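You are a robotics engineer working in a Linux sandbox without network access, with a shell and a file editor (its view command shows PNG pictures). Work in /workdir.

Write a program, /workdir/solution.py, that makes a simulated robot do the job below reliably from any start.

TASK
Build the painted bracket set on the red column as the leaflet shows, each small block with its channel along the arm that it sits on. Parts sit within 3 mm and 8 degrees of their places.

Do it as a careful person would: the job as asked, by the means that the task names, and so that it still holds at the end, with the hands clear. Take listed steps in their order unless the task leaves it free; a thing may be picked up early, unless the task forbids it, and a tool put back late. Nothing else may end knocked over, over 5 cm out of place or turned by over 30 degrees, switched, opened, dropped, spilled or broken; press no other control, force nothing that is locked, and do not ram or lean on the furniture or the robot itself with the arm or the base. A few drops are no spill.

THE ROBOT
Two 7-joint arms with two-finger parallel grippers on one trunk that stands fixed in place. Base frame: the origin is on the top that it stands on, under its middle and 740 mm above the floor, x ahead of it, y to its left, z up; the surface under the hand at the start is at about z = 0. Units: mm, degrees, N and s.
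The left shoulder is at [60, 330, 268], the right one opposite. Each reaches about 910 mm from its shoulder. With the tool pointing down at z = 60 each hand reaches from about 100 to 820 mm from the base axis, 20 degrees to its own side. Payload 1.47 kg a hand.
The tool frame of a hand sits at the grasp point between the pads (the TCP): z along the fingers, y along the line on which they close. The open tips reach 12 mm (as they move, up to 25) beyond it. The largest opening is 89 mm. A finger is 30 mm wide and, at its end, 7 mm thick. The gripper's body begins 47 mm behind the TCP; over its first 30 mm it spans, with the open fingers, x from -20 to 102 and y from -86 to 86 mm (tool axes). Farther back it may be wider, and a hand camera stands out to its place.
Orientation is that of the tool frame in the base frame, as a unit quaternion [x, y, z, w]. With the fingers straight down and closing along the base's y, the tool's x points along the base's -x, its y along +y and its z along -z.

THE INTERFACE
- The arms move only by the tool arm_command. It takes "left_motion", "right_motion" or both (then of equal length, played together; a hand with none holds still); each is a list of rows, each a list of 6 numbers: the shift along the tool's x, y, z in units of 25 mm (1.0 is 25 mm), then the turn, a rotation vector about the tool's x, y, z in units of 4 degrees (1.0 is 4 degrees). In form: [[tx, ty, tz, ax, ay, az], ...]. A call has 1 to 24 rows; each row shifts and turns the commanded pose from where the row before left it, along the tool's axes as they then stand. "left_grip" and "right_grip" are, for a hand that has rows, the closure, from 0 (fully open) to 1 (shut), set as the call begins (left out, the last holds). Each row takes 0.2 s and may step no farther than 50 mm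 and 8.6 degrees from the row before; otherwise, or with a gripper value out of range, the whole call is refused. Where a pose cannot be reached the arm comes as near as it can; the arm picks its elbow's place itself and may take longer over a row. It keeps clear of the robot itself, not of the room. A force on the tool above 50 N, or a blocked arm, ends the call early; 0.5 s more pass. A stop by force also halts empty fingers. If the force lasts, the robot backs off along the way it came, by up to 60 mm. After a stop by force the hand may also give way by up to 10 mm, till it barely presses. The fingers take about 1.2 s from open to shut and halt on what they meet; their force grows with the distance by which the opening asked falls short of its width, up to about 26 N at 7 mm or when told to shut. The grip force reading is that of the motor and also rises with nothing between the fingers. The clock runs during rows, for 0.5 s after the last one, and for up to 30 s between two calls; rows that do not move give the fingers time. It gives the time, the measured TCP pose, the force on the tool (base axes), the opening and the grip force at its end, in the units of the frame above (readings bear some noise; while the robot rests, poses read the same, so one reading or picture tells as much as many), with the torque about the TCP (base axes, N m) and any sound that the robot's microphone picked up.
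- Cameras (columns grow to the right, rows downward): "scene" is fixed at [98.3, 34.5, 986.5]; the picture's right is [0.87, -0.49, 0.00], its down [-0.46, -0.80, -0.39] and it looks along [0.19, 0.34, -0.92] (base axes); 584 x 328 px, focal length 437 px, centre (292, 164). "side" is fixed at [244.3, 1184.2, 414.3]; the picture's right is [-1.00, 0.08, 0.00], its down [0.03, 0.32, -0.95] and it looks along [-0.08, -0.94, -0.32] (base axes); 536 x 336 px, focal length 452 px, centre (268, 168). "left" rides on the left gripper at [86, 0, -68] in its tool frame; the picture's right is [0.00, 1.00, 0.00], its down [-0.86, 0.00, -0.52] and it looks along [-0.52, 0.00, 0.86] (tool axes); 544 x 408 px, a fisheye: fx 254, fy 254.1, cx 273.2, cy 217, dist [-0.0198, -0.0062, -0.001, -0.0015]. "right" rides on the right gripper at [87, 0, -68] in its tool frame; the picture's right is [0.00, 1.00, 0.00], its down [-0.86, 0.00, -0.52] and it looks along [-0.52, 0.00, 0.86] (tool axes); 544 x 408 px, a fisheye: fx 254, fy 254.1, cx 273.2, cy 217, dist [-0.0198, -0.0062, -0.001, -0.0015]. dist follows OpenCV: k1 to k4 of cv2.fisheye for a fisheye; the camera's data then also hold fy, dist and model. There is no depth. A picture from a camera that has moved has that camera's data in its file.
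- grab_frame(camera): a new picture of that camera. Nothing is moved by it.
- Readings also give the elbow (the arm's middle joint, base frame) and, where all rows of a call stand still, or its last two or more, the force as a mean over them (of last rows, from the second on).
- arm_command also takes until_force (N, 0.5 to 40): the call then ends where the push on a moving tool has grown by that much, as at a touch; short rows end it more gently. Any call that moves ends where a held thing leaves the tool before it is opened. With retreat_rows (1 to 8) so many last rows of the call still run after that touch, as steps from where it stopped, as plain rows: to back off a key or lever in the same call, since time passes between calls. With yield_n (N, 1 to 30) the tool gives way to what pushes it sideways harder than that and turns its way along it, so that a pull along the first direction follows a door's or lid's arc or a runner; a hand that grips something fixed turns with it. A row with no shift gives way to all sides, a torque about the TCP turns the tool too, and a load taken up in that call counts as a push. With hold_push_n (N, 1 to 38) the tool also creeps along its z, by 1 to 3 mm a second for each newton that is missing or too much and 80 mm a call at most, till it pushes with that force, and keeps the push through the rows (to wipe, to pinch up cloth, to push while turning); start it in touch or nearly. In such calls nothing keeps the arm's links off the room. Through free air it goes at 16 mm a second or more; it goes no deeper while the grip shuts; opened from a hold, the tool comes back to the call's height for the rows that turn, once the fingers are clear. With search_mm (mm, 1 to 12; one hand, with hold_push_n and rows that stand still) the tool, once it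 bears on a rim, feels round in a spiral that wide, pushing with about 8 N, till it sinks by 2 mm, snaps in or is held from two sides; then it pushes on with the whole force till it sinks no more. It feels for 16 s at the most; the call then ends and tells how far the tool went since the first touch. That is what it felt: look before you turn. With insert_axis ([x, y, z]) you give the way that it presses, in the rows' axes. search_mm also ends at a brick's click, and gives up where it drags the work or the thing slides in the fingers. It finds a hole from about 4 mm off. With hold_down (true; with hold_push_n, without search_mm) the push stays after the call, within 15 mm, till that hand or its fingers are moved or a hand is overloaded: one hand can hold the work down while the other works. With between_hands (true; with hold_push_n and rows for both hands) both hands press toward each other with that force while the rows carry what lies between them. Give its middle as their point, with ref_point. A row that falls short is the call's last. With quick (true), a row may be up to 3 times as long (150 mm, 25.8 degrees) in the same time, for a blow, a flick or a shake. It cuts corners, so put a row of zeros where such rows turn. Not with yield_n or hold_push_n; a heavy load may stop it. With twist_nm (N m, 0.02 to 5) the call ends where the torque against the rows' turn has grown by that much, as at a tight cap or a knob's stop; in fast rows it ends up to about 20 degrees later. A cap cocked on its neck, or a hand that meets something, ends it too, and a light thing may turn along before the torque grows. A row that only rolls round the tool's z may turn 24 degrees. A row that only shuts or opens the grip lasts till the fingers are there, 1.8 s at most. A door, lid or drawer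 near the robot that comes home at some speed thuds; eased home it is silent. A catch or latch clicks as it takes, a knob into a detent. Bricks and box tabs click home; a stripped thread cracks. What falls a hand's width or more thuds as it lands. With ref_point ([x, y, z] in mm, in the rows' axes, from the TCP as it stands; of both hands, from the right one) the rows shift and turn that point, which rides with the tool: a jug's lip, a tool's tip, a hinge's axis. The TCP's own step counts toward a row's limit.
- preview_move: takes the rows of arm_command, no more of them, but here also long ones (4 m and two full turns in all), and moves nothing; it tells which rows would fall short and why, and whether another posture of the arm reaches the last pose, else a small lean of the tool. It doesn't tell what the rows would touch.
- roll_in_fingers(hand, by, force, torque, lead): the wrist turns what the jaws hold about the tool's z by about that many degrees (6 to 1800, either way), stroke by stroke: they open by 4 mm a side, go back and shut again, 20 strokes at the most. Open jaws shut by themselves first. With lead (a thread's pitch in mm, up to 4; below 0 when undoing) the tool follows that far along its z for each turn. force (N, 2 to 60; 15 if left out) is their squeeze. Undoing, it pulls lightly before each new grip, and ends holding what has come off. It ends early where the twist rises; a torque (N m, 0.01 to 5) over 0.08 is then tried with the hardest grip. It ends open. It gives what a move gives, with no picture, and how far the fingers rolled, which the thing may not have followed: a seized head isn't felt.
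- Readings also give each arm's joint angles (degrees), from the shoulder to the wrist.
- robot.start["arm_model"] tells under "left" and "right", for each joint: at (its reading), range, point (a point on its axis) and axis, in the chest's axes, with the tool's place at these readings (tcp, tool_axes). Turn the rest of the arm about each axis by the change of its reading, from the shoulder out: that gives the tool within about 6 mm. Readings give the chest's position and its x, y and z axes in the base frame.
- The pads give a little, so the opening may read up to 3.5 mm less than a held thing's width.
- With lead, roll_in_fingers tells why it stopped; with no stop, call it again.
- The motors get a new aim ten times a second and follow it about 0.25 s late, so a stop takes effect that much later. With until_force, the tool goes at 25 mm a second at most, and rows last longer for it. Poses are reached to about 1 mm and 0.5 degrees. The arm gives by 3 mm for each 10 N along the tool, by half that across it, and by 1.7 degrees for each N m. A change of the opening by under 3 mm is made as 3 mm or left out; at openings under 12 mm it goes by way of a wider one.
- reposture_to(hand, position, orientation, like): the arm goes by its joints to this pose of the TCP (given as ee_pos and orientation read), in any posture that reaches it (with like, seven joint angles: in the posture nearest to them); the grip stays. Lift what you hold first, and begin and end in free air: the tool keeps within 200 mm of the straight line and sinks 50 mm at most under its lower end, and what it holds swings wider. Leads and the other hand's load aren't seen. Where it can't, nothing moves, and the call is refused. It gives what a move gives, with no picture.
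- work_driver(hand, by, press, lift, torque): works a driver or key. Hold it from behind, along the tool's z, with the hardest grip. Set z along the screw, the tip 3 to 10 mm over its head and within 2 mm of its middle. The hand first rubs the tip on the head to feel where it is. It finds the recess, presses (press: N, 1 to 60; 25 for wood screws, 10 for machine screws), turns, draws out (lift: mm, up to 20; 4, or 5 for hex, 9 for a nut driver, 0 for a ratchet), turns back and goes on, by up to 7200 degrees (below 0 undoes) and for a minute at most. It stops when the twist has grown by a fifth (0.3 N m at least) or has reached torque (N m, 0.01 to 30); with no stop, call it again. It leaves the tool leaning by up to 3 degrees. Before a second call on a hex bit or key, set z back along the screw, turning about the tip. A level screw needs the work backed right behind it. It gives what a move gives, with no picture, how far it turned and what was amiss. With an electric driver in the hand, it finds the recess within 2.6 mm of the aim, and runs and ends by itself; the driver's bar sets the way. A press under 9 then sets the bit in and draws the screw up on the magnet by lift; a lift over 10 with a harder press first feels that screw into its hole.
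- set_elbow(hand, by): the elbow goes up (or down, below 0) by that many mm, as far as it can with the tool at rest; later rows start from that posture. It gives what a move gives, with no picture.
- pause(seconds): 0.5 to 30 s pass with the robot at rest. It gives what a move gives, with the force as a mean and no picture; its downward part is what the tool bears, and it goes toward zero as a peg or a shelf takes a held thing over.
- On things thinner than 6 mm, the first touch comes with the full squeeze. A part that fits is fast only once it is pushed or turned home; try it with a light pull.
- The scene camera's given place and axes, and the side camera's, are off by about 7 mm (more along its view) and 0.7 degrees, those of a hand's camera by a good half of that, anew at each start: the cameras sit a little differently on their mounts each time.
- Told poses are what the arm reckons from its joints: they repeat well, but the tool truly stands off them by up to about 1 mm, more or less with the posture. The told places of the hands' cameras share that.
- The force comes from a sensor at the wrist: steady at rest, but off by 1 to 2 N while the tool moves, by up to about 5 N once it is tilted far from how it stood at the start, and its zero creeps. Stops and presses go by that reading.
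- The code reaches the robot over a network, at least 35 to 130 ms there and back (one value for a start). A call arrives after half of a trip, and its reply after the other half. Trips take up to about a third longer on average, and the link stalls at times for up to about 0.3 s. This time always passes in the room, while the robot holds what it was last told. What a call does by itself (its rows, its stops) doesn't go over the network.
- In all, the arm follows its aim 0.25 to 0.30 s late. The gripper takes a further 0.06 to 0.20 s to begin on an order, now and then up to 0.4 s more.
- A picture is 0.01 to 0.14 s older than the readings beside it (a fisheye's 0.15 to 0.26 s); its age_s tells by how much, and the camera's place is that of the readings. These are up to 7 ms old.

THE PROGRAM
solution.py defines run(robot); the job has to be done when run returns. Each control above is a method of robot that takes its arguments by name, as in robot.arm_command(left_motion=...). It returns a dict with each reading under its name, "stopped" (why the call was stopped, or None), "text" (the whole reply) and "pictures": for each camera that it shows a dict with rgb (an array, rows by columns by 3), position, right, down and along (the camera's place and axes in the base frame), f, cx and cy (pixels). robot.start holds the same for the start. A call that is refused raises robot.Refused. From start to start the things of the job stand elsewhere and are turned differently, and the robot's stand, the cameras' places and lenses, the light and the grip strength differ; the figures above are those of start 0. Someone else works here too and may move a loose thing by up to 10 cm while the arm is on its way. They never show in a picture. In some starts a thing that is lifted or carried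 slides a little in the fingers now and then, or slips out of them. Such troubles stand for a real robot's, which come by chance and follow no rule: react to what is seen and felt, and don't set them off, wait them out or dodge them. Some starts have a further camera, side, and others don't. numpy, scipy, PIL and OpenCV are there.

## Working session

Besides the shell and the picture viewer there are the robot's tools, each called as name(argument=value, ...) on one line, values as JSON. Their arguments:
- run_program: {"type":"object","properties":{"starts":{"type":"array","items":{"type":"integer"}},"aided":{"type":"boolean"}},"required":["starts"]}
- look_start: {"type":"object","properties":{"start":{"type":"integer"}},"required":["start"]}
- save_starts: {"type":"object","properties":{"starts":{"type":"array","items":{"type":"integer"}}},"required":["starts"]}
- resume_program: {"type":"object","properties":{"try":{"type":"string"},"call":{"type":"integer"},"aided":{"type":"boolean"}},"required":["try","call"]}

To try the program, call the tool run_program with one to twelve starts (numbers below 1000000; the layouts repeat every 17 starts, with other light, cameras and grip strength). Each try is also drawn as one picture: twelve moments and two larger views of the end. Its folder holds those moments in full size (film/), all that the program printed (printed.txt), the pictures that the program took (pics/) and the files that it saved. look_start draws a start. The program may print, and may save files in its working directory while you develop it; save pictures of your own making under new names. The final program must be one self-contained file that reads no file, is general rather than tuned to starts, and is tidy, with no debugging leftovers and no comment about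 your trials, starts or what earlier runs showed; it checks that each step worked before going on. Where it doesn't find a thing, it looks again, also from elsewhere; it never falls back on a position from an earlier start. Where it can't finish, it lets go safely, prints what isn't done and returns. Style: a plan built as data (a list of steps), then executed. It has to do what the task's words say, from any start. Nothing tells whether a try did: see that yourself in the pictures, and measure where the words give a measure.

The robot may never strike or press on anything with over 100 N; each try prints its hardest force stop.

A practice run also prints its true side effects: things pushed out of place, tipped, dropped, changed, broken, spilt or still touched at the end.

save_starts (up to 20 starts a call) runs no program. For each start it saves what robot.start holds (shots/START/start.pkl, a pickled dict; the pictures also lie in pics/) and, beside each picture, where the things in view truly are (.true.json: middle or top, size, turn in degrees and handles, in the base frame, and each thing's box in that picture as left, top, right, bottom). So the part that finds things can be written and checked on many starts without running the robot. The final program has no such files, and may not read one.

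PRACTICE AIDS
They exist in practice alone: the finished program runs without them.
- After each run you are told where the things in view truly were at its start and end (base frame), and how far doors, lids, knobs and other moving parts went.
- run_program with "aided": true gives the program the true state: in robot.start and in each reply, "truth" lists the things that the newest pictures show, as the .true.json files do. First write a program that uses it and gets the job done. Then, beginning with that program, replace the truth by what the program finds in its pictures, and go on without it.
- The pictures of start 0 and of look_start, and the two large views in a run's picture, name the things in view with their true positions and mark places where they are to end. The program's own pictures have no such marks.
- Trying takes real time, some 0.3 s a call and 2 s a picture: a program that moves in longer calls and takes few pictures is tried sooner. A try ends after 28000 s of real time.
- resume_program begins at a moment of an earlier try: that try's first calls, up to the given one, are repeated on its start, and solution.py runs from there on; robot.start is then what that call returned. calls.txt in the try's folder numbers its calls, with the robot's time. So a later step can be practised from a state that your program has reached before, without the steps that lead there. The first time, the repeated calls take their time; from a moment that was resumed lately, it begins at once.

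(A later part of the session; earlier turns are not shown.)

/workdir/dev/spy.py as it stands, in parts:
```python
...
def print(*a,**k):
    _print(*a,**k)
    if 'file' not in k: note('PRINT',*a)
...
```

View /workdir/v/a.png

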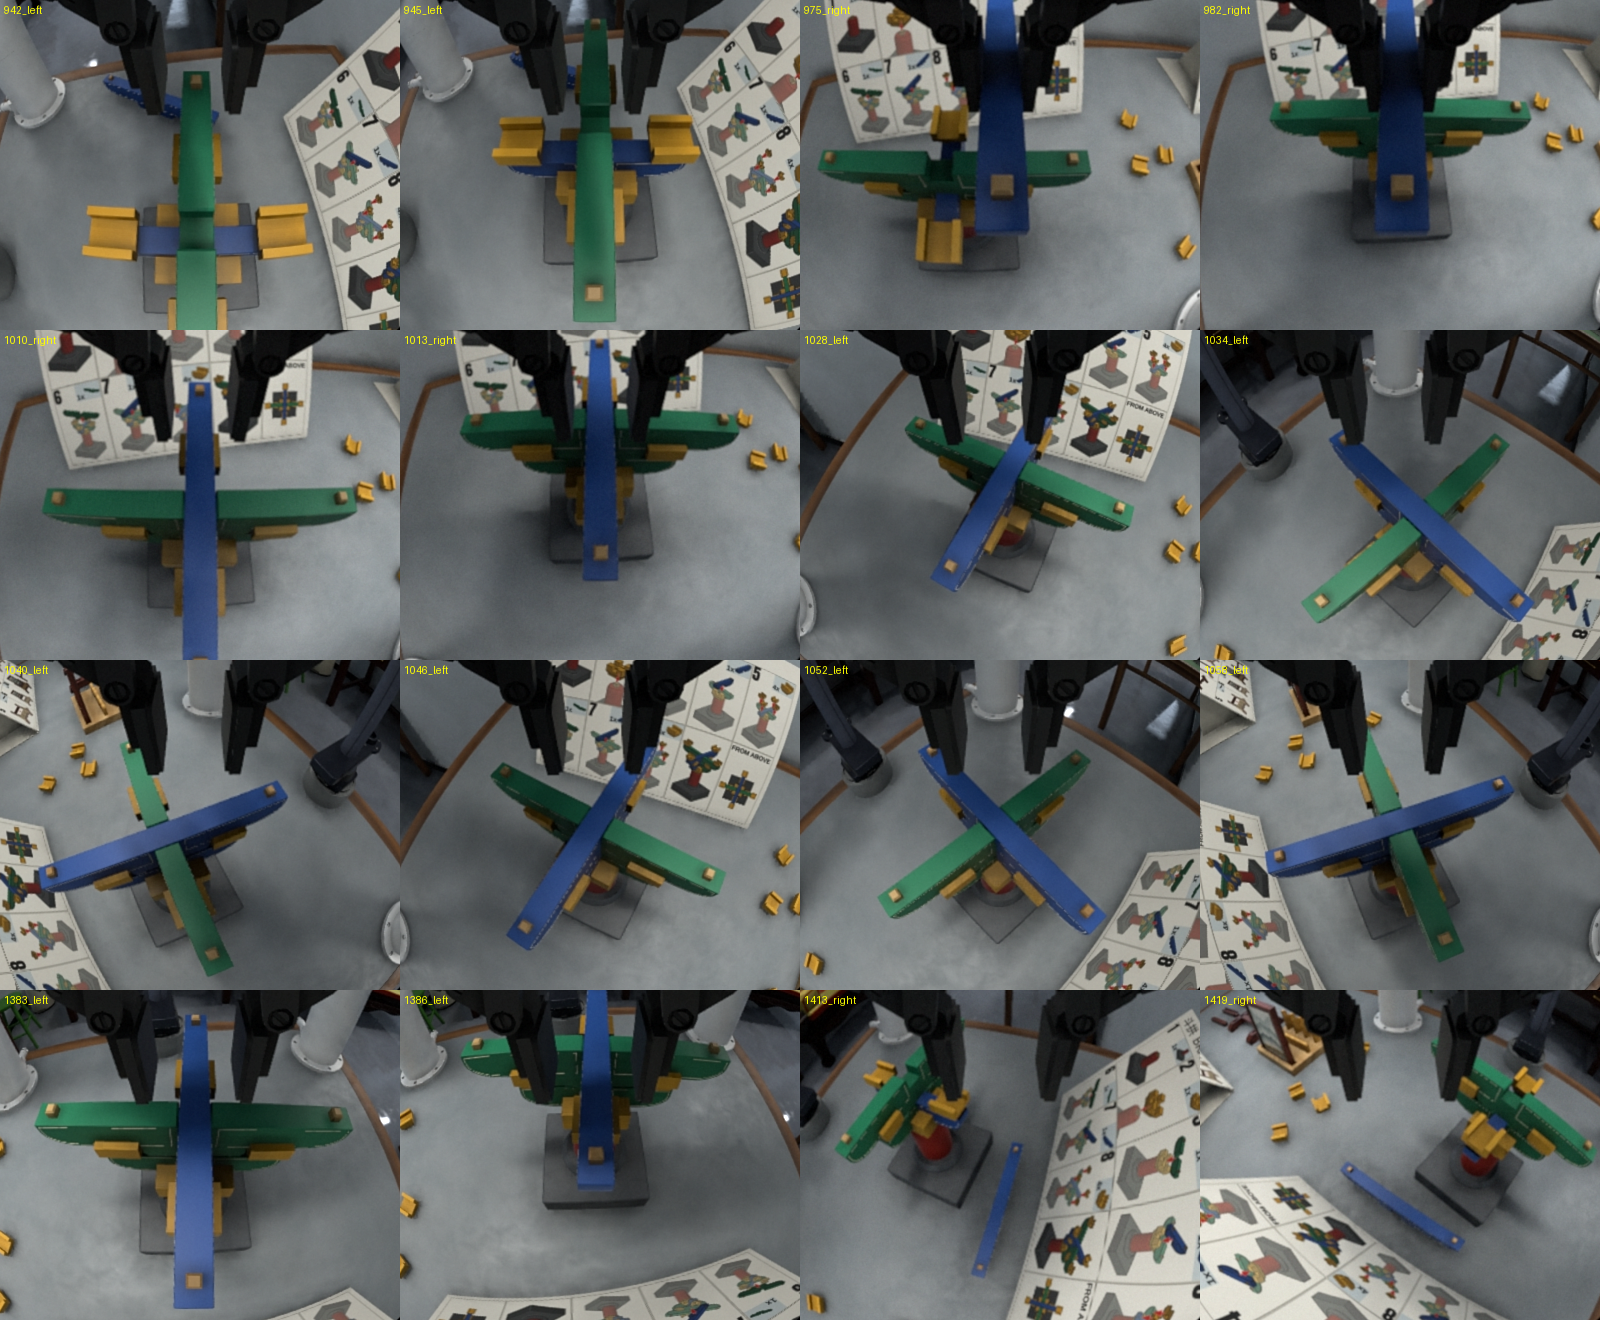

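```bash
cd /workdir && cp solution.py dev/final_029.py && dev/build.sh && cat dev/n.sh && cat src/b_vision.py src/b_vision2.py
```

```text
2037 solution.py
#!/bin/bash
# n.sh run [pattern]
grep -v "rated\|  truth" /workdir/runs/$1/notes.txt | awk '/ prepare /{f=1} f' | grep -E "${2:-.}" | sed 's/  */ /g; s/\[ /[/g' | cut -c1-${W:-200}


# ---------------------------------------------------------------- pictures and edge fitting

class View:
    """One picture of a hand's fisheye camera. The error of the camera's mount is taken from its arm."""

    def __init__(self, picture, arm):
        self.arm, self.tool, self.gripper = arm, arm.pose, Solid(gripper_pieces(arm.opening))
        self.data = picture  #D
        self.rgb = picture['rgb'].astype(np.float32)
        self.told = np.eye(4)
        self.told[:3] = np.array([picture[key] for key in ('right', 'down', 'along', 'position')]).T
        self.told[:3, :3] = Rotation.from_matrix(self.told[:3, :3]).as_matrix()
        self.focal = np.array([picture['f'], picture['fy']])
        self.centre = np.array([picture['cx'], picture['cy']]) - 0.5
        self.dist = picture['dist']
        self.jitter = np.zeros(6)

    @property
    def pose(self):
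        return self.told @ nudged(np.eye(4), self.jitter + self.arm.mount)

    @cached_property
    def masks(self):
        return paint_masks(self.rgb)

    def pixels(self, local):
        """Where points in the camera's frame appear."""
        radius = norm(local[..., :2]) + 1e-9
        angle = np.minimum(np.arctan2(radius, local[..., 2]), 1.5)
        bent = angle * (1 + sum(k * angle ** (2 * i + 2) for i, k in enumerate(self.dist)))
        return self.centre + self.focal * local[..., :2] * (bent / radius)[..., None]

    def project(self, points):
        return self.pixels(place(inverse(self.pose), points))

    def covers(self, pixels, margin=5):
        """Which pixels lie in the lens's circle and above the gripper's body."""
        size = np.array(self.rgb.shape[1::-1])
        return (((pixels > margin) & (pixels < size * (1, 0.86) - margin)).all(-1)
                & (norm(pixels - size / 2) < size[0] / 2 - 10 - margin))

    def pose_of(self, part):
        """The part's pose in the base frame when the picture was taken."""
        return self.tool @ part.pose if part.holder else part.pose

    def shows(self, points, others=()):
        """Which points lie in the picture and are hidden by neither the gripper nor the others."""
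        eye = self.pose[:3, 3]
        seen = self.covers(self.project(points))
        for solid, pose in [*((other.shape, self.pose_of(other)) for other in others), (self.gripper, self.tool)]:
            back = inverse(pose)
            seen[seen] = ~solid.hides(place(back, eye), place(back, points[seen]))
        return seen


class Trace:
    """The edge samples of one part that one picture shows, and where the picture has them."""

    def __init__(self, view, part, others):
        self.view, self.part = view, part
        shape, pose = part.shape, view.pose_of(part)
        seen = view.shows(place(pose, shape.points), [part, *(o for o in others if o is not part)])
        self.points, self.tangents = shape.points[seen], shape.tangents[seen]
        self.weight = np.ones(len(self.points))
        side = place(inverse(pose), view.pose[:3, 3])[1]
        if shape.colour in ('green', 'blue') and abs(side) > 12:
            lined = (self.points[:, 1] * np.sign(side) > 8.9) & (np.abs(self.points[:, 0]) > 12)
            self.weight[lined] = 0.15

    def search(self, reach):
        """Looks across each edge, as far as reach pixels, for the nearest clear step in colour."""
        view, pose = self.view, self.view.pose_of(self.part)
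        at = view.project(place(pose, self.points))
        along = view.project(place(pose, self.points + self.tangents)) - at
        spacing = 2 * norm(along) + 1e-9
        along *= 2 / spacing[:, None]
        self.normals = np.c_[-along[:, 1], along[:, 0]]
        step = 0.25 if reach < 4 else 0.5
        span = round(0.75 / step) if reach < 4 else 2
        offsets = np.arange(-reach - 1.5, reach + 1.51, step)
        grid = (at[:, None, None] + self.normals[:, None, None] * offsets[:, None, None]
                + along[:, None, None] * np.array([-1.0, 0, 1])[:, None])
        grid = grid.reshape(len(at), -1, 2).astype(np.float32)
        colours = cv2.remap(view.rgb, grid[..., 0], grid[..., 1], cv2.INTER_CUBIC)
        colours = colours.reshape(len(at), len(offsets), 3, 3).mean(2)
        change = colours[:, 2 * span:] - colours[:, :-2 * span]
        if self.part.shape is not COLUMN:
            change = change - 0.6 * change.mean(-1, keepdims=True)
        strength, offsets = norm(change), offsets[span + 1:-span - 1]
        middle = strength[:, 1:-1]
        peaks = (middle > strength[:, :-2]) & (middle >= strength[:, 2:])
        score = peaks * np.sqrt(middle) * np.exp(-(offsets / reach) ** 2)
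        best, rows = score.argmax(1), np.arange(len(at))
        before, peak, after = (strength[rows, best + i] for i in range(3))
        vertex = step / 2 * (before - after) / (before - 2 * peak + after - 1e-9)
        self.offsets = offsets[best] + vertex.clip(-step, step)
        self.found = at + self.normals * self.offsets[:, None]
        gain = np.sqrt(90 / (colours.mean((1, 2)) + 15)).clip(1, 1.6)
        self.clear = np.clip((gain * peak - 2.5) / 8, 0, 1) * peaks.any(1)
        self.share = self.weight * np.minimum(spacing / 3, 1)
        if reach < 2.5:
            gaps = at[None] - at[:, None]
            across = np.abs(np.einsum('ijk,ik->ij', gaps, self.normals))
            crowded = ((across > 0.5) & (across < 2.2) & (norm(gaps) < 2.8)).any(1)
            self.share = self.share * np.where(crowded, 0.15, 1)

    def equations(self, pivot):
        """The misfit of each sample, and its slopes for a step of the part and of the camera."""
        view, camera = self.view, self.view.pose
        points = place(view.pose_of(self.part), self.points)
        local = place(inverse(camera), points)
        at = view.pixels(local)
        slope = np.stack([((view.pixels(local + 0.01 * axis) - at) * self.normals).sum(1) / 0.01
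                          for axis in np.eye(3)], 1)
        parent = inverse(view.tool) @ camera if self.part.holder else camera
        outer = slope @ parent[:3, :3].T
        lever = place(self.part.pose, self.points) - pivot
        return (((at - self.found) * self.normals).sum(1),
                np.c_[outer, np.radians(np.cross(lever, outer))],
                -np.c_[slope, np.radians(np.cross(local, slope))])


COARSE, FINE = (6, 4, 3, 2, 1.5, 1.5), (3, 2, 1.5, 1.5)  # how many pixels far each round of a fit looks for edges


def fit(groups, views, others=(), reaches=COARSE, calibrate=False):
    """Moves each group of parts, as one body, onto its edges in the views.

    groups holds (parts, how far they may be off: 3 lengths and 3 angles). With calibrate the
    cameras' mounts are fitted too. Returns each group's share of edges that the pictures confirm.
    """
    parts = [part for members, _ in groups for part in members]
    blockers = parts + [other for other in others if other not in parts]
    arms = list({view.arm: None for view in views}) if calibrate else []
    loose = list(views) if calibrate else []
    doubts = ([doubt for _, doubt in groups] + [(4, 4, 4, 0.5, 0.5, 0.5)] * len(arms)
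              + [(0.3, 0.3, 0.3, 0.04, 0.04, 0.04)] * len(loose))
    stiffness = 1 / np.ravel(doubts).astype(float) ** 2
    starts = [members[0].pose for members, _ in groups]
    slot = {item: 6 * i for i, item in enumerate([*range(len(groups)), *arms, *loose])}
    traces = []
    for count, reach in enumerate(reaches):
        if count % 2 == 0:
            traces = [(i, Trace(view, part, blockers)) for i, (members, _) in enumerate(groups)
                      for part in members for view in views]
            traces = [(i, trace) for i, trace in traces if len(trace.points) > 4]
        for _, trace in traces:
            trace.search(reach)
        for softness in (reach / 2, reach / 3.5):
            state = np.concatenate([difference(members[0].pose, start) for (members, _), start in zip(groups, starts)]
                                   + [arm.mount for arm in arms] + [view.jitter for view in loose])
            matrix, gradient = np.diag(stiffness), stiffness * state
            for i, trace in traces:
                misfit, of_part, of_camera = trace.equations(groups[i][0][0].pose[:3, 3])
                items = [i, trace.view.arm, trace.view] if calibrate else [i]
                index = np.concatenate([slot[item] + np.arange(6) for item in items])
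                slopes = np.c_[of_part, of_camera, of_camera][:, :len(index)]
                weight = trace.clear * trace.share / (1 + (misfit / softness) ** 2) ** 2 / softness ** 2 / 2
                matrix[np.ix_(index, index)] += slopes.T @ (slopes * weight[:, None])
                gradient[index] += slopes.T @ (weight * misfit)
            steps = -np.linalg.solve(matrix, gradient).reshape(-1, 6)
            for (members, _), step in zip(groups, steps):
                pivot = members[0].pose[:3, 3]
                change = shift(*pivot + step[:3]) @ turn(*step[3:]) @ shift(*-pivot)
                for part in members:
                    part.pose = change @ part.pose
            for arm in arms:
                arm.mount = arm.mount + steps[slot[arm] // 6]
            for view in loose:
                view.jitter = view.jitter + steps[slot[view] // 6]
    agreed, expected = np.zeros((len(groups), 2)), np.full((len(groups), 2), 1.0)
    for i, trace in traces:
        shares = trace.share[:, None] * (1 - trace.tangents[:, :2] ** 2)
        agreed[i] += shares[(trace.clear > 0.2) & (np.abs(trace.offsets) < 0.8)].sum(0)
        expected[i] += shares.sum(0)
    return np.sqrt((agreed / expected).prod(1))


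# ---------------------------------------------------------------- finding things

HUES = {'gold': (36, 9, 0.4), 'green': (147, 25, 0.22), 'blue': (221, 16, 0.3), 'red': (4, 11, 0.35)}
Spot = namedtuple('Spot', 'middle yaw')
Lump = namedtuple('Lump', 'colour middle top heading')
ON_TABLE, IN_PLACE = (4, 4, 1, 0.1, 0.1, 4), (1, 1, 1, 1, 1, 1)
SURE = 0.5
TABLE = (300, 100)


def paint_masks(rgb):
    """Where a picture shows each paint, where anything grey, and where a wide, bare, grey surface."""
    smooth = cv2.GaussianBlur(rgb, (0, 0), 0.7)
    _, saturation, value = cv2.split(cv2.cvtColor(smooth, cv2.COLOR_RGB2HSV))
    grey = np.median(smooth[(saturation < 0.3) & (value > 40)], axis=0)
    hue, saturation, value = cv2.split(cv2.cvtColor(smooth / grey, cv2.COLOR_RGB2HSV))
    masks = {colour: (np.abs(wrap(hue - middle)) < width) & (saturation > least) & (value > 0.22)
             for colour, (middle, width, least) in HUES.items()}
    masks['grey'] = (saturation < 0.2) & (value > 0.4)
    level = np.log(cv2.GaussianBlur(value, (0, 0), 1.0) + 0.1)
    plain = masks['grey'] & (np.hypot(*np.gradient(level)) < 0.025)
    wide = ndimage.distance_transform_edt(plain) > 3
    labels = ndimage.label(wide)[0]
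    masks['bare'] = wide & (np.bincount(labels.ravel())[labels] > 9000)
    return masks


def sample(view, points, *masks):
    """The masks of a view at these points; 0 where the picture does not cover them."""
    pixels = view.project(points).astype(np.float32)
    pixels[~view.covers(pixels, 0)] = -10
    return [cv2.remap(mask.astype(np.float32), pixels[..., 0], pixels[..., 1], cv2.INTER_LINEAR) for mask in masks]


def footprint(views, colour, height, middle, radius, cell):
    """A map, seen from above, of where the views agree on one paint at that height."""
    axis = np.arange(-radius, radius, cell)
    points = np.dstack([*np.meshgrid(axis + middle[0], axis + middle[1]), np.full((len(axis),) * 2, height)])
    votes, against, count = np.zeros((3, len(axis), len(axis)))
    for view in views:
        painted, grey = sample(view, points, view.masks[colour], view.masks['grey'])
        rays = view.pose[:3, 3] - points
        weight = (100 * rays[..., 2] / norm(rays) ** 2) ** 2
        votes, against, count = votes + weight * painted, against + weight * grey, count + painted
    agreed = ((votes > 2 * against) & (count > min(1.5, len(views) / 2 - 0.4))).astype(np.uint8)
    for operation in (cv2.MORPH_CLOSE, cv2.MORPH_OPEN):
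        agreed = cv2.morphologyEx(agreed, operation, np.ones((3, 3)))
    return agreed, points


def patches(agreed):
    """The connected patches of a map; one that narrows between two wide places is split there."""
    depth = ndimage.distance_transform_edt(agreed)
    labels, _ = ndimage.label(agreed)
    cores = depth > 0.5 * np.r_[np.inf, ndimage.maximum(depth, labels, range(1, labels.max() + 1))][labels]
    seeds, _ = ndimage.label(cores)
    split = seeds[tuple(ndimage.distance_transform_edt(seeds == 0, return_indices=True)[1])] * agreed
    whole = [np.nonzero(labels == label) for label in range(1, labels.max() + 1)]
    return whole + [np.nonzero(split == label) for cells in whole if len(np.unique(split[cells])) > 1
                    for label in np.unique(split[cells])]


def spots(views, shape, middle, radius):
    """The places near middle that have the paint and about the size of the shape."""
    size = shape.high - shape.low if shape is not COLUMN else (52, 48, 48)
    height = 100 if shape is COLUMN else 15
    agreed, points = footprint(views, shape.colour, height, middle, radius, 4.0 if shape is COLUMN else 2.0)
    found = []
    for cells in patches(agreed) if agreed.any() else ():
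        centre, sides, yaw = cv2.minAreaRect(points[cells][:, :2].astype(np.float32))
        length, width = max(sides), min(sides)
        if 0.75 * size[0] < length < size[0] + (60 if shape is COLUMN else 30) \
                and 0.6 * min(size) < width < max(size[1:]) + 25:
            found.append(Spot(np.array([*centre, 0]), yaw if sides[0] > sides[1] else yaw + 90))
    return found


def pose_at(spot, yaw=0.0):
    """The pose of a part that stands at the spot, turned by yaw against it."""
    return shift(*spot.middle) @ turn(z=spot.yaw + yaw)


def nearest_views(views, point, count, others=()):
    """The views that show the point from nearest."""
    showing = [view for view in views if view.shows(point[None], others)[0]]
    return sorted(showing, key=lambda view: norm(view.pose[:3, 3] - point))[:count]


def best_fit(shape, poses, views, others, doubt, reaches):
    """Fits the shape from each of the poses. Returns the best agreement and its part."""
    best = (0.0, None)
    for pose, slide in itertools.product(poses, (0, -9, 9) if shape.colour in ('green', 'blue') else (0,)):
        part = Part(shape, pose @ shift(slide))
        agreement, = fit([([part], doubt)], views, others, reaches)
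        if agreement > best[0]:
            best = max(best, (agreement * painted_share(part, views, others), part), key=lambda entry: entry[0])
    return best


def recognise(shape, spot, views, others):
    """Tries the ways in which the shape can stand at the spot. Returns the best agreement and its part."""
    stride = {'gold': 30, 'red': 9}.get(shape.colour, 180)
    return best_fit(shape, [pose_at(spot, yaw) for yaw in range(0, shape.period, stride)],
                    nearest_views(views, spot.middle + (0, 0, 15), 4), others,
                    (8, 8, 1, 0.2, 0.2, 15), (8, 6, 4, 3, 2, 1.5))


def painted_share(part, views, others):
    """How much of the part's inside shows its paint, in the view that shows it best."""
    shape, shares = part.shape, [0.0]
    inner = np.array([corners.mean(0) * 0.6 + corner * 0.4 for corners in shape.pieces for corner in corners])
    inner = inner[(inner[:, 2] > 60) & (inner[:, 2] < 125)] if shape is COLUMN else inner
    for view in views:
        points = place(view.pose_of(part), inner)
        seen = view.shows(points, [other for other in others if other is not part])
        if seen.mean() > 0.3:
            shares.append(sample(view, points[seen][None], view.masks[shape.colour])[0].mean())
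    return min(1.0, max(shares) / 0.8)


def overlap(first, second):
    inside = first.shape.distance(place(inverse(first.pose) @ second.pose, second.shape.points)) < -1
    return inside.mean() > 0.05 or norm(first.middle - second.middle) < 14


def discover(shape, count, views, known, middle, radius):
    """Up to count parts of that shape that the views show standing near middle, besides the known ones."""
    places = [spot for spot in spots(views, shape, middle, radius)
              if not any(overlap(part, Part(shape, pose_at(spot))) for part in known if part.shape is shape)]
    rated = [recognise(shape, spot, views, known) for spot in places]
    found = []
    for agreement, part in ranked(rated):
        note('  rated', shape.name, agreement, part and part.middle, part and lean_of(part.pose))  #D
        if agreement > SURE and len(found) < count and not any(overlap(other, part) for other in known + found):
            found.append(part)
    return found


def widened(mask, margin):
    return cv2.dilate(mask.astype(np.uint8), np.ones((2 * margin + 1,) * 2)) > 0


def silhouette(view, parts, margin=0):
    """The pixels that the parts cover in a view."""
    mask = np.zeros(view.rgb.shape[:2], np.uint8)
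    for part in parts:
        for corners in part.shape.pieces:
            spread = (corners[:, None] + corners).reshape(-1, 3) / 2 if len(corners) < 30 else corners
            pixels = view.project(place(view.pose_of(part), spread))
            cv2.fillConvexPoly(mask, cv2.convexHull(np.round(8 * pixels).astype(np.int32)), 1, shift=3)
    return widened(mask, margin)


def stray_paint(view, colour, known):
    """Where a view shows a paint that none of the known parts accounts for."""
    tenons = [Part(TENON, part.pose) for part in known if part.shape is COLUMN]
    return view.masks[colour] & ~silhouette(view, [part for part in known + tenons if part.shape.colour == colour], 2)


def voted(views, points, ballot, majority):
    """Which points the views, near ones above all, vote for. ballot gives a view's votes for and against."""
    votes, against, count = np.zeros((3, *points.shape[:-1]))
    for view in views:
        painted, unpainted = ballot(view, points)
        weight = (100 / norm(points - view.pose[:3, 3])) ** 2
        votes, against, count = votes + weight * painted, against + weight * unpainted, count + painted
    return (votes > majority * against) & (count > 1.6)


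def clouds(views, colour, known, room, middle, radius, cell):
    """The lumps of space near middle, and in the free room if given, in which the views agree on stray paint."""
    stray = {view: stray_paint(view, colour, known) for view in views}

    def by_background(view, points):
        empty = view.masks['grey'] & ~widened(stray[view], 1) & ~silhouette(view, known, 2)
        return sample(view, points, stray[view], empty)

    def in_plain_sight(view, points):
        return view.shows(points[0], known) * sample(view, points, stray[view], ~widened(view.masks[colour], 1))

    axis = np.arange(-radius, radius, cell)
    points = np.stack(np.meshgrid(axis + middle[0], axis + middle[1], np.arange(cell / 2, 270, cell)), -1)
    agreed = voted(views, points.reshape(len(axis), -1, 3), by_background, 3).reshape(points.shape[:3])
    if room:
        agreed[agreed] = room.depth_at(points[agreed]) > 0
    if agreed.any():
        batches = np.array_split(points[agreed], 1 + agreed.sum() // 30000)
        agreed[agreed] = np.hstack([voted(views, batch[None], in_plain_sight, 2)[0] for batch in batches])
    labels, _ = ndimage.label(agreed, np.ones((3, 3, 3)))
    depth, lumps = ndimage.distance_transform_edt(agreed, sampling=cell), []
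    for label, window in enumerate(ndimage.find_objects(labels), 1):
        inside = labels[window] == label
        cells, depths = points[window][inside], depth[window][inside]
        if (depths.max() > 7 and len(cells) * cell ** 3 > 2500
                and (cells[:, 2].min() < 25 or any(part.gap(cells) < 20 for part in known))):
            lumps.append(lump_of(colour, cells, depths))
    return [lump for lump in lumps if lump.middle[0] > NEAR_EDGE]


def lump_of(colour, cells, depths):
    """Sums up a cloud of cells by its thickest ball or, for an arm's colour, its thickest straight stretch."""
    core = cells[depths > 0.65 * depths.max()]
    samples = cells[np.argsort(-depths)[np.linspace(0, len(cells) // 2, 40).astype(int)]]
    if colour == 'gold':
        offsets = [cells - sample for sample in samples]
    else:
        offsets = [np.cross(cells - a, (b - a) / norm(b - a))
                   for a, b in itertools.combinations(samples, 2) if any(a != b)]
    weights = max((depths ** 2 * (norm(offset) < 15) for offset in offsets), key=np.sum)
    middle = np.average(cells, 0, weights)
    heading = np.linalg.eigh((cells - middle).T * weights @ (cells - middle))[1][:, -1]
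    return Lump(colour, middle, core[:, 2].max() + 15, heading)


def guesses(shape, lump):
    """Poses that sample the ways in which the shape can fill the lump, on the table or above it."""
    if shape.colour == 'gold':
        leans = [turn(y=lean) @ turn(z=side) for lean in (64, 90, 135) for side in range(0, shape.period, 90)]
        aloft = flat = ([turn(z=yaw) @ lean for lean in leans for yaw in range(0, 360, 20)]
                        + [turn(z=yaw) @ turn(y=lean) for lean in (0, 180) for yaw in range(0, shape.period, 20)])
    else:
        x, y, z = lump.heading
        ways = [turn(x=roll) @ shift(slide) for roll in range(0, 360, 45) for slide in (0, -20, 20)]
        flat = [turn(z=math.degrees(math.atan2(y, x))) @ way for way in ways]
        aloft = [turn(z=math.degrees(math.atan2(y, x))) @ turn(y=-math.degrees(math.asin(z))) @ way for way in ways]
    for attitudes, on_table in ((flat, True), (aloft, False)):
        for attitude in attitudes:
            part = Part(shape, shift(*lump.middle) @ attitude @ shift(*-shape.middle))
            if part.foot < 40 if on_table else part.foot > -6:
                yield raised(part.pose, -part.foot * on_table)


class Match:
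    """Rates and improves poses of a part by its edges, by its paint and by whether something bears it."""

    def __init__(self, colour, views, others):
        self.views, self.others = views, others
        self.masks = [(stray_paint(view, colour, others), ~silhouette(view, others, 2)) for view in views]

    def outline(self, part):
        """How well the part's outline and the stray paint round it cover each other."""
        common = either = 1e-9
        for view, (stray, unhidden) in zip(self.views, self.masks):
            shape = silhouette(view, [part])
            inside, around = shape & unhidden, stray & widened(shape, 10) & ~widened(shape, 1)
            common, either = common + (inside & stray).sum(), either + inside.sum() + around.sum()
        return common / either

    def refined(self, shape, pose, doubt=(5, 5, 5, 10, 10, 10)):
        """The score and the part, fitted from that pose."""
        part = Part(shape, pose)
        agreement, = fit([([part], doubt)], self.views, self.others, (6, 4, 3, 2, 1.5))
        points = place(part.pose, shape.points)
        gap = min(part.foot, *(other.gap(points) for other in self.others))
        afloat, sunk = gap > 3, max(0, -gap - 2)
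        return math.sqrt(agreement * self.outline(part)) - 0.15 * afloat - 0.1 * sunk, part

    def variants(self, part):
        """Fits of the part from poses near its own: turned a little and, if it is an arm, slid along itself."""
        shape, compact = part.shape, part.shape.colour == 'gold'
        twins = [Part(shape, part.pose @ shift(*shape.middle) @ turn(*axis * angle) @ shift(*-shape.middle))
                 for axis in np.eye(3) for angle in ((-40, -18, 18, 40) if compact else (-6, 6))]
        poses = [raised(twin.pose, part.foot - twin.foot) for twin in twins]
        if not compact:
            slid = [Part(shape, part.pose @ shift(slide)) for slide in range(-80, 81, 5)]
            poses += [twin.pose for twin in sorted(slid, key=self.outline)[-4:]]
        return [self.refined(shape, pose) for pose in poses]


def ranked(entries):
    return sorted(entries, key=lambda entry: -entry[0])


def any_pose(shapes, lump, views, others):
    """Fits one of the shapes to the lump, however it may lie. Returns the best score and its part."""
    views = nearest_views(views, lump.middle, 4, others) or nearest_views(views, lump.middle, 4)
    match, rated = Match(lump.colour, views, others), [(0.0, None)]
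    for shape in shapes:
        parts = [Part(shape, pose) for pose in guesses(shape, lump)]
        rough = [(fit([([part], (8, 8, 8, 15, 15, 15))], views[:3], others, (12, 8, 5, 3, 2))[0], part)
                 for part in parts]
        fine = [match.refined(shape, part.pose) for _, part in ranked(rough)[:20]]
        for count in (6, 2):
            fine += [entry for _, part in ranked(fine)[:count] for entry in match.variants(part)]
        rated += fine
    score, part = ranked(rated)[0]
    if part and lean_of(part.pose) < 15 and part.foot < 8:
        rival, upright = match.refined(part.shape, shift(*part.pose[:2, 3]) @ turn(z=yaw_of(part.pose)), ON_TABLE)
        if rival > score - 0.05:
            return rival, upright
    return score, part


def calibrate(parts, views, reaches):
    """Fits the hand cameras' mounts together with parts that stand on the table."""
    fit([([part], (6, 6, 0.3, 0.05, 0.05, 10)) for part in parts], views, (), reaches, calibrate=True)


class Room:
    """How far each place over the table is from whatever no picture has looked through."""

    CELL = 10.0
    LOW, HIGH = np.array([-200.0, -800, 20]), np.array([800.0, 1000, 290])

    def __init__(self):
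        axes = [np.arange(low, high + 1, self.CELL) for low, high in zip(self.LOW, self.HIGH)]
        self.points = np.stack(np.meshgrid(*axes, indexing='ij'), -1)
        self.free = np.zeros(self.points.shape[:3], bool)
        self.depth = np.maximum(self.points[..., 2] - self.HIGH[2], 0)

    def carve(self, views, parts, robot):
        """Frees what lies before bare table in a view, and the places of the parts and the robot."""
        flat = self.points.reshape(len(self.points), -1, 3)
        for view in views:
            self.free |= sample(view, flat, view.masks['bare'])[0].reshape(self.free.shape) > 0.5
        for part in parts:
            near = norm(self.points - part.middle) < part.shape.radius + 30
            self.free[near] |= part.shape.distance(place(inverse(part.pose), self.points[near])) < 30
        for *middle, radius in robot:
            self.free |= norm(self.points - middle) < radius + 40
        standing = np.logical_and.accumulate(ndimage.binary_dilation(~self.free, np.ones((5, 5, 1))), axis=2)
        blocked = standing & ~self.free
        outside = ndimage.distance_transform_edt(~blocked)
        inside = ndimage.distance_transform_edt(blocked & (self.points[..., 2] < self.HIGH[2]))
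        self.depth = (outside - inside.clip(1, 3) + 0.5) * self.CELL

    def depth_at(self, points):
        depth = ndimage.map_coordinates(self.depth, ((points - self.LOW) / self.CELL).T, order=1, mode='nearest')
        return depth + np.maximum(points[:, 2] - self.HIGH[2], 0)

    def gap(self, balls):
        return (self.depth_at(balls[:, :3]) - balls[:, 3]).min()
```

run_program(starts=[200], aided=true)

```text
start 200: the program ran to its end; ended at 1293 s after 971 calls; force stops 0; side effects: none; picture: runs/030_start200/film.png
truly, at the start (base frame, mm): column plinth middle [333.0, 15.0, 69.0], turned -6.0 degrees; large cap block middle [342.0, -115.0, 18.0], turned 53.0 degrees; short green arm middle [76.0, 117.0, 17.0], turned -72.0 degrees; short blue arm middle [459.0, 321.0, 17.0], turned 128.0 degrees; small block middle [411.0, -206.0, 11.0], turned -12.0 degrees; small block middle [170.0, -186.0, 11.0], turned 68.0 degrees; small block middle [212.0, -320.0, 11.0], turned -67.0 degrees; small block middle [377.0, -279.0, 11.0], turned -115.0 degrees; long green arm middle [182.0, 9.0, 23.0], turned 66.0 degrees; long blue arm middle [304.0, 262.0, 23.0], turned 145.0 degrees; small block middle [232.0, -201.0, 11.0], turned 32.0 degrees; small block middle [453.0, 106.0, 11.0], turned -30.0 degrees; small block middle [386.0, -346.0, 11.0], turned 157.0 degrees; small block middle [472.0, -298.0, 11.0], turned 139.0 degrees; leaflet middle [602.0, 0.0, 133.0], turned -90.0 degrees; marble slab middle [338.0, -485.0, 89.0], turned -90.0 degrees
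truly, at the end (base frame, mm): column plinth middle [333.0, 15.0, 69.0], turned -6.0 degrees; large cap block middle [333.0, 15.0, 143.0], turned 84.0 degrees; short green arm middle [333.0, 15.0, 163.0], turned 84.0 degrees; short blue arm middle [333.0, 15.0, 163.0], turned -6.0 degrees; small block middle [328.0, -35.0, 183.0], turned -96.0 degrees; small block middle [383.0, 9.0, 183.0], turned -6.0 degrees; small block middle [243.0, 23.0, 221.0], turned -6.0 degrees; small block middle [342.0, 104.0, 221.0], turned -96.0 degrees; long green arm middle [333.0, 15.0, 195.0], turned 84.0 degrees; long blue arm middle [333.0, 15.0, 195.0], turned -6.0 degrees; small block middle [283.0, 20.0, 183.0], turned 174.0 degrees; small block middle [338.0, 64.0, 183.0], turned -96.0 degrees; small block middle [422.0, 6.0, 222.0], turned 175.0 degrees; small block middle [324.0, -75.0, 221.0], turned 85.0 degrees; carved bracket middle [244.0, -545.0, 46.0], turned -180.0 degrees; carved bracket middle [244.0, -505.0, 46.0], turned -180.0 degrees
Setback at the cap block: the left arm did not arrive: stopped in row 3 (left hand): the held thing left the tool; the commanded pose is now the measured one
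The bracket set is built.
calls 972 pictures 114 cpu 130
```

```bash
cd /workdir && cp dev/final_029.py solution.py && cat > dev/ends.py <<'E'
"""ends.py FILE: errors of end places (rounded figures of the run's reply) in the plinth's frame"""
import sys,numpy as np
for line in open(sys.argv[1]):
    if not line.strip(): continue
    name,*items=line.strip().split(';'); P=[np.array(i.split(),float) for i in items]
    x,y,_,a=P[0]; out=[]; worst=0; yaws=[]
    for p in P[1:]:
        r={143:0,163:0,195:0,183:50,221:90,222:90}[int(p[2])]; d=complex(p[0]-x,p[1]-y)*np.exp(-1j*np.radians(a))
        e=min(abs(d-r*1j**k) for k in range(4)); yaw=(p[3]-a+45)%90-45; yaws.append(yaw); out.append(e)
    print(name,'n',len(out),'worst mm %.1f'%max(out),'worst deg %.0f'%np.abs(yaws).max(),np.round(out,1))
E
cat > dev/ends029.txt <<'E'
200;333 15 69 -6;333 15 143 82;333 15 163 82;333 15 163 -8;326 -34 183 -98;382 8 183 -9;244 29 221 -8;347 104 221 -99;334 15 195 -99;334 15 195 -9;283 23 183 171;341 65 183 -99;423 2 221 171;320 -74 221 81
201;375 150 69 -133;375 150 143 137;375 150 163 -133;375 151 163 137;342 114 183 -132;442 91 221 -43;437 217 221 47;338 185 183 137;376 151 195 47;375 151 195 137;412 117 183 137;409 187 183 47;315 85 222 -133;309 212 221 -42
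202;328 400 69 -90;328 400 143 180;328 400 163 -90;328 400 163 0;328 350 183 -90;418 400 221 0;328 450 183 90;328 490 221 90;328 400 195 -90;328 400 195 -180;278 400 183 180;328 310 221 90;238 400 221 -180;378 400 183 0
203;328 350 69 -90;328 350 143 90;328 350 163 90;328 350 163 180;328 260 221 -90;378 350 183 0;328 300 183 -90;418 350 221 180;328 350 195 -90;328 350 195 180;278 351 183 180;329 440 221 -90;329 400 183 -90;238 351 221 0
204;328 400 69 -90;328 400 143 -90;329 400 163 90;328 400 163 -180;329 351 183 -90;419 401 221 0;329 451 183 90;239 401 221 0;329 401 195 90;329 401 195 0;329 311 222 90;279 401 183 -180;329 491 221 90;379 401 183 -180
205;324 486 69 -92;324 486 143 -3;324 486 163 87;324 486 163 -3;322 436 183 87;274 488 183 177;329 576 221 88;414 482 221 -2;324 486 195 87;324 486 195 177;327 536 183 87;320 396 221 87;374 484 183 -3;234 491 221 -3
206;324 66 69 -15;324 65 143 75;324 65 163 75;324 65 163 -15;337 113 183 -105;311 17 183 75;276 78 183 -15;236 88 221 165;324 65 195 75;324 65 195 -15;411 42 221 165;347 152 221 75;373 52 183 165;301 -22 221 75
207;408 -78 69 -168;408 -78 143 12;408 -78 163 102;408 -78 163 12;321 -96 221 -168;427 -166 221 -77;398 -29 183 102;457 -68 183 -168;409 -78 195 -78;408 -78 195 -168;390 10 221 -78;359 -88 183 -168;496 -59 221 12;419 -127 183 -78
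208;377 54 69 -177;377 55 143 93;377 55 163 -87;377 55 163 -177;327 53 183 3;287 51 222 -177;380 5 183 93;467 59 221 3;377 55 195 -87;377 55 195 -177;375 105 183 93;427 57 183 -177;382 -35 221 -88;374 145 221 93
209;364 198 69 7;364 198 143 7;364 198 163 97;364 198 163 7;375 108 221 -82;413 204 183 -173;274 187 221 7;452 209 222 7;364 198 195 -83;363 197 195 -173;370 148 183 97;353 287 221 97;358 248 183 -83;314 192 183 -173
E
python dev/ends.py dev/ends029.txt; cat runs/029_start200/pics/1010_right.json; echo; cat dev/stat.py; dev/n.sh 030_start200 'after|column' | cut -c1-170 | head -50
```

```text
200 n 13 worst mm 4.6 worst deg 3 [0.  0.  0.  1.9 1.9 4.6 4.6 1.  1.  2.8 2.8 3.6 3.6]
201 n 13 worst mm 2.7 worst deg 1 [0.  0.  1.  1.2 2.7 1.3 1.  1.4 1.  1.2 0.4 1.6 0.6]
202 n 13 worst mm 0.0 worst deg 0 [0. 0. 0. 0. 0. 0. 0. 0. 0. 0. 0. 0. 0.]
203 n 13 worst mm 1.0 worst deg 0 [0. 0. 0. 0. 0. 0. 0. 0. 0. 1. 1. 1. 1.]
204 n 13 worst mm 1.4 worst deg 0 [0.  1.  0.  1.4 1.4 1.4 1.4 1.4 1.4 1.4 1.4 1.4 1.4]
205 n 13 worst mm 1.9 worst deg 1 [0.  0.  0.  0.3 0.3 1.9 0.9 0.  0.  1.3 0.9 0.3 1.9]
206 n 13 worst mm 1.7 worst deg 0 [1.  1.  1.  1.3 0.7 1.  1.7 1.  1.  0.7 1.  1.3 1.1]
207 n 13 worst mm 1.3 worst deg 1 [0.  0.  0.  1.3 0.3 0.4 0.4 1.  0.  0.7 0.4 0.3 0.6]
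208 n 13 worst mm 2.0 worst deg 1 [1.  1.  1.  1.6 1.7 1.  0.3 1.  1.  1.2 0.4 0.9 2. ]
209 n 13 worst mm 1.4 worst deg 1 [0.  0.  0.  0.7 0.6 0.7 1.3 0.  1.4 0.4 0.3 0.4 0.4]
{"position": [282.7, 21.0, 342.3], "right": [0.1552, 0.9879, 0.0007], "down": [0.8678, -0.1367, 0.4778], "along": [0.472, -0.0736, -0.8785], "f": 254.0, "cx": 273.2, "cy": 217.0, "fy": 254.1, "dist": [-0.0198, -0.0062, -0.001, -0.0015], "model": "fisheye", "age_s": 0.225}
import sys,re,glob,collections
R=collections.defaultdict(list)
for d in sorted(sum((glob.glob(f'/workdir/runs/{a}*') for a in sys.argv[1:]),[])):
    step=None; cur=None
    for l in open(d+'/notes.txt'):
        t=l.split('] ',1)[1] if '] ' in l else l
        m=re.match(r'===== (cap block|\w+ \w+ arm|\w+ block \d) (left|right)',t)
        if m: step=m.group(1); cur=dict(run=d.split('start')[1],downs=[],guides=[],after=None,col=[]); R[re.sub(r' \d','',step)].append(cur)
        elif t.startswith('====='): cur=None
        elif cur is not None:
            nums=[float(x) for x in re.findall(r'-?\d+\.?\d*(?:e-?\d+)?',t)]
            if t.startswith('down'): cur['downs'].append(round(nums[4],1))
            if t.startswith('guides'): cur['guides'].append(nums)
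            if t.startswith('column'): cur['col'].append(nums)
            if t.startswith('after') and cur['after'] is None: cur['after']=nums[-15:]
for k,v in R.items():
    v=[c for c in v if c['downs']]
    print(k,len(v),'first',sum(len(c['downs'])==1 for c in v),'retries',[(c['run'],c['downs']) for c in v if len(c['downs'])>1])
    import numpy as np
    A=np.array([c['after'] for c in v if c['after'] and len(c['after'])==15])
    print('    min agree',A[:,1].min(),'max err',np.abs(A[:,3:9]).max(0).round(1),'rms',np.sqrt((A[:,3:9]**2).mean(0)).round(2), 'guides min', np.array([c['guides'][0] for c in v]).min(0), 'med',np.median([c['guides'][0] for c in v],0),'col min',min(x[0] for c in v for x in c['col']))
print()
for k,v in R.items():
    fin=sorted(c['downs'][-1] for c in v if c['downs']); bad=sorted(d for c in v for d in c['downs'][:-1])
    print(k,'accepted',fin[:3],fin[-8:],'| refused',bad[:10])
[197 t273] column 0.93 [0.26 0.23 0.12 -0. 0.01 0.02]
[253 t382] column 0.89 [-0.33 0.48 -0.32 0. 0.01 0. ]
[281 t420] after cap block 0.92 0.92 1.00 [0.22 -0.18 0.15 0.07 -0.16 0.33] to column [-0.16 -0.24 0.14 -0.1 -0.1 0.33]
[317 t469] column 0.90 [-0.12 -1.08 0.2 -0.06 -0.05 -0.04]
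[340 t498] after short green arm 0.61 0.61 0.7916666 [-0.18 -0.62 1.03 -0.75 0.07 -0.06] to column [-0.63 0.11 1.03 0.08 0.68 -0. ]
[375 t545] column 0.93 [0.2 0.59 -0.69 0.09 0.06 0.03]
[403 t579] after short blue arm 0.98 0.98 0.85487765 [0.41 -0.41 0.48 0.07 -0.36 0.06] to column [-0.46 0.47 0.53 -0.09 0.31 0.06]
[435 t620] column 0.84 [-0.41 -0.62 0.04 0. 0.03 0.04]
[458 t648] after lower block 1 0.81 0.81 1.00 [0.17 0.89 1.74 -0.6 -0.06 -0.58] to column [0.59 -0.1 1.94 -0.11 0.6 -0.58]
[490 t691] column 0.83 [0.12 0.96 0.07 0.02 -0.05 -0.13]
[514 t721] after lower block 2 0.88 0.88 1.00 [0.72 -0.1 0.47 1. -0.26 0.3 ] to column [-0.44 -0.77 0.7 -0.1 -0.99 0.3 ]
[540 t751] column 0.85 [0.72 -0.2 -0.34 0.01 0.01 0.27]
[561 t774] after lower block 3 0.94 0.94 1.00 [0.19 -0.02 1.75 -0.25 -0.18 -0.1 ] to column [-0.38 0.25 1.83 0.27 0.16 -0.1 ]
[587 t803] column 0.74 [-0.53 0.06 -0.18 -0.01 0.02 -0.41]
[609 t829] after lower block 4 0.81 0.81 1.00 [0.92 -0.72 1.85 0.36 0.62 0.17] to column [-1.1 0.71 1.91 -0.26 -0.69 0.17]
[639 t860] column 0.72 [0.18 0.23 -0.42 -0.01 -0.03 0.14]
[662 t890] after long green arm 0.89 0.89 1.00 [-0.45 -0.52 0.95 -0.16 0.11 -0.08] to column [-0.85 0.26 1.94 0.14 0.2 -0.08]
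[698 t941] column 0.84 [-0.21 -1.07 -0.19 -0.01 -0.01 0.05]
[723 t974] after long blue arm 0.93 0.93 0.9797297 [-0.34 0.3 1. 0.52 -0.21 0.11] to column [0.32 0.1 2.42 -0.51 0.08 0.11]
[755 t1018] column 0.91 [0.59 0.17 -0.11 -0.03 0.08 0.09]
[780 t1048] after upper block 1 0.80 0.80 1.00 [-0.15 -0.78 -0.28 -0.49 0.57 0.09] to column [-0.98 0.05 1.36 0.51 0.54 0.09]
[811 t1089] column 0.79 [-0.79 -0.15 0.39 0.05 -0.01 0.05]
[833 t1114] after upper block 2 0.92 0.92 1.00 [-0.48 0. 0.95 -0.14 0.09 -0.06] to column [-0.29 0.67 2.53 0.07 0.19 -0.06]
[865 t1157] column 0.80 [1.03 0.86 -0.27 0.01 0.02 -0.13]
[887 t1183] after upper block 3 0.95 0.95 1.00 [0.18 -0.77 0.62 -0.17 0.11 -0.26] to column [-0.01 1.04 2.29 0.22 -0.07 -0.26]
[918 t1224] column 0.73 [-0.63 -0.64 0.1 -0.01 0. 0.26]
[941 t1252] after upper block 4 0.97 0.97 1.00 [-0.96 1.13 0.31 -0.11 -0.36 0.78] to column [1.07 -1.03 2.3 0.11 0.39 0.78]
[965 t1283] column 0.71 [-0.05 0.5 0.29 -0.01 0.01 0.34]
[965 t1283] after upper block 4 0.92 0.92 1.00 [-0.77 0.18 0.21 0.19 -0.31 0.27] to column [0.79 -0.1 2.23 -0.2 0.33 0.27]
[965 t1283] after upper block 3 0.95 0.95 1.00 [-0.45 -0.37 0.59 -0.03 0.42 -0.4 ] to column [0.41 0.41 2.5 0.09 -0.38 -0.4 ]
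[965 t1283] after upper block 2 0.87 0.87 1.00 [-0.06 -0.06 0.83 -0.2 -0.03 0.12] to column [-0.31 0.25 2.37 -0.09 0.21 0.12]
[965 t1283] after upper block 1 0.73 0.73 1.00 [0.15 -0.6 0.03 -0.26 -0.06 0. ] to column [-0.83 -0.04 1.51 -0.11 0.27 0. ]
```

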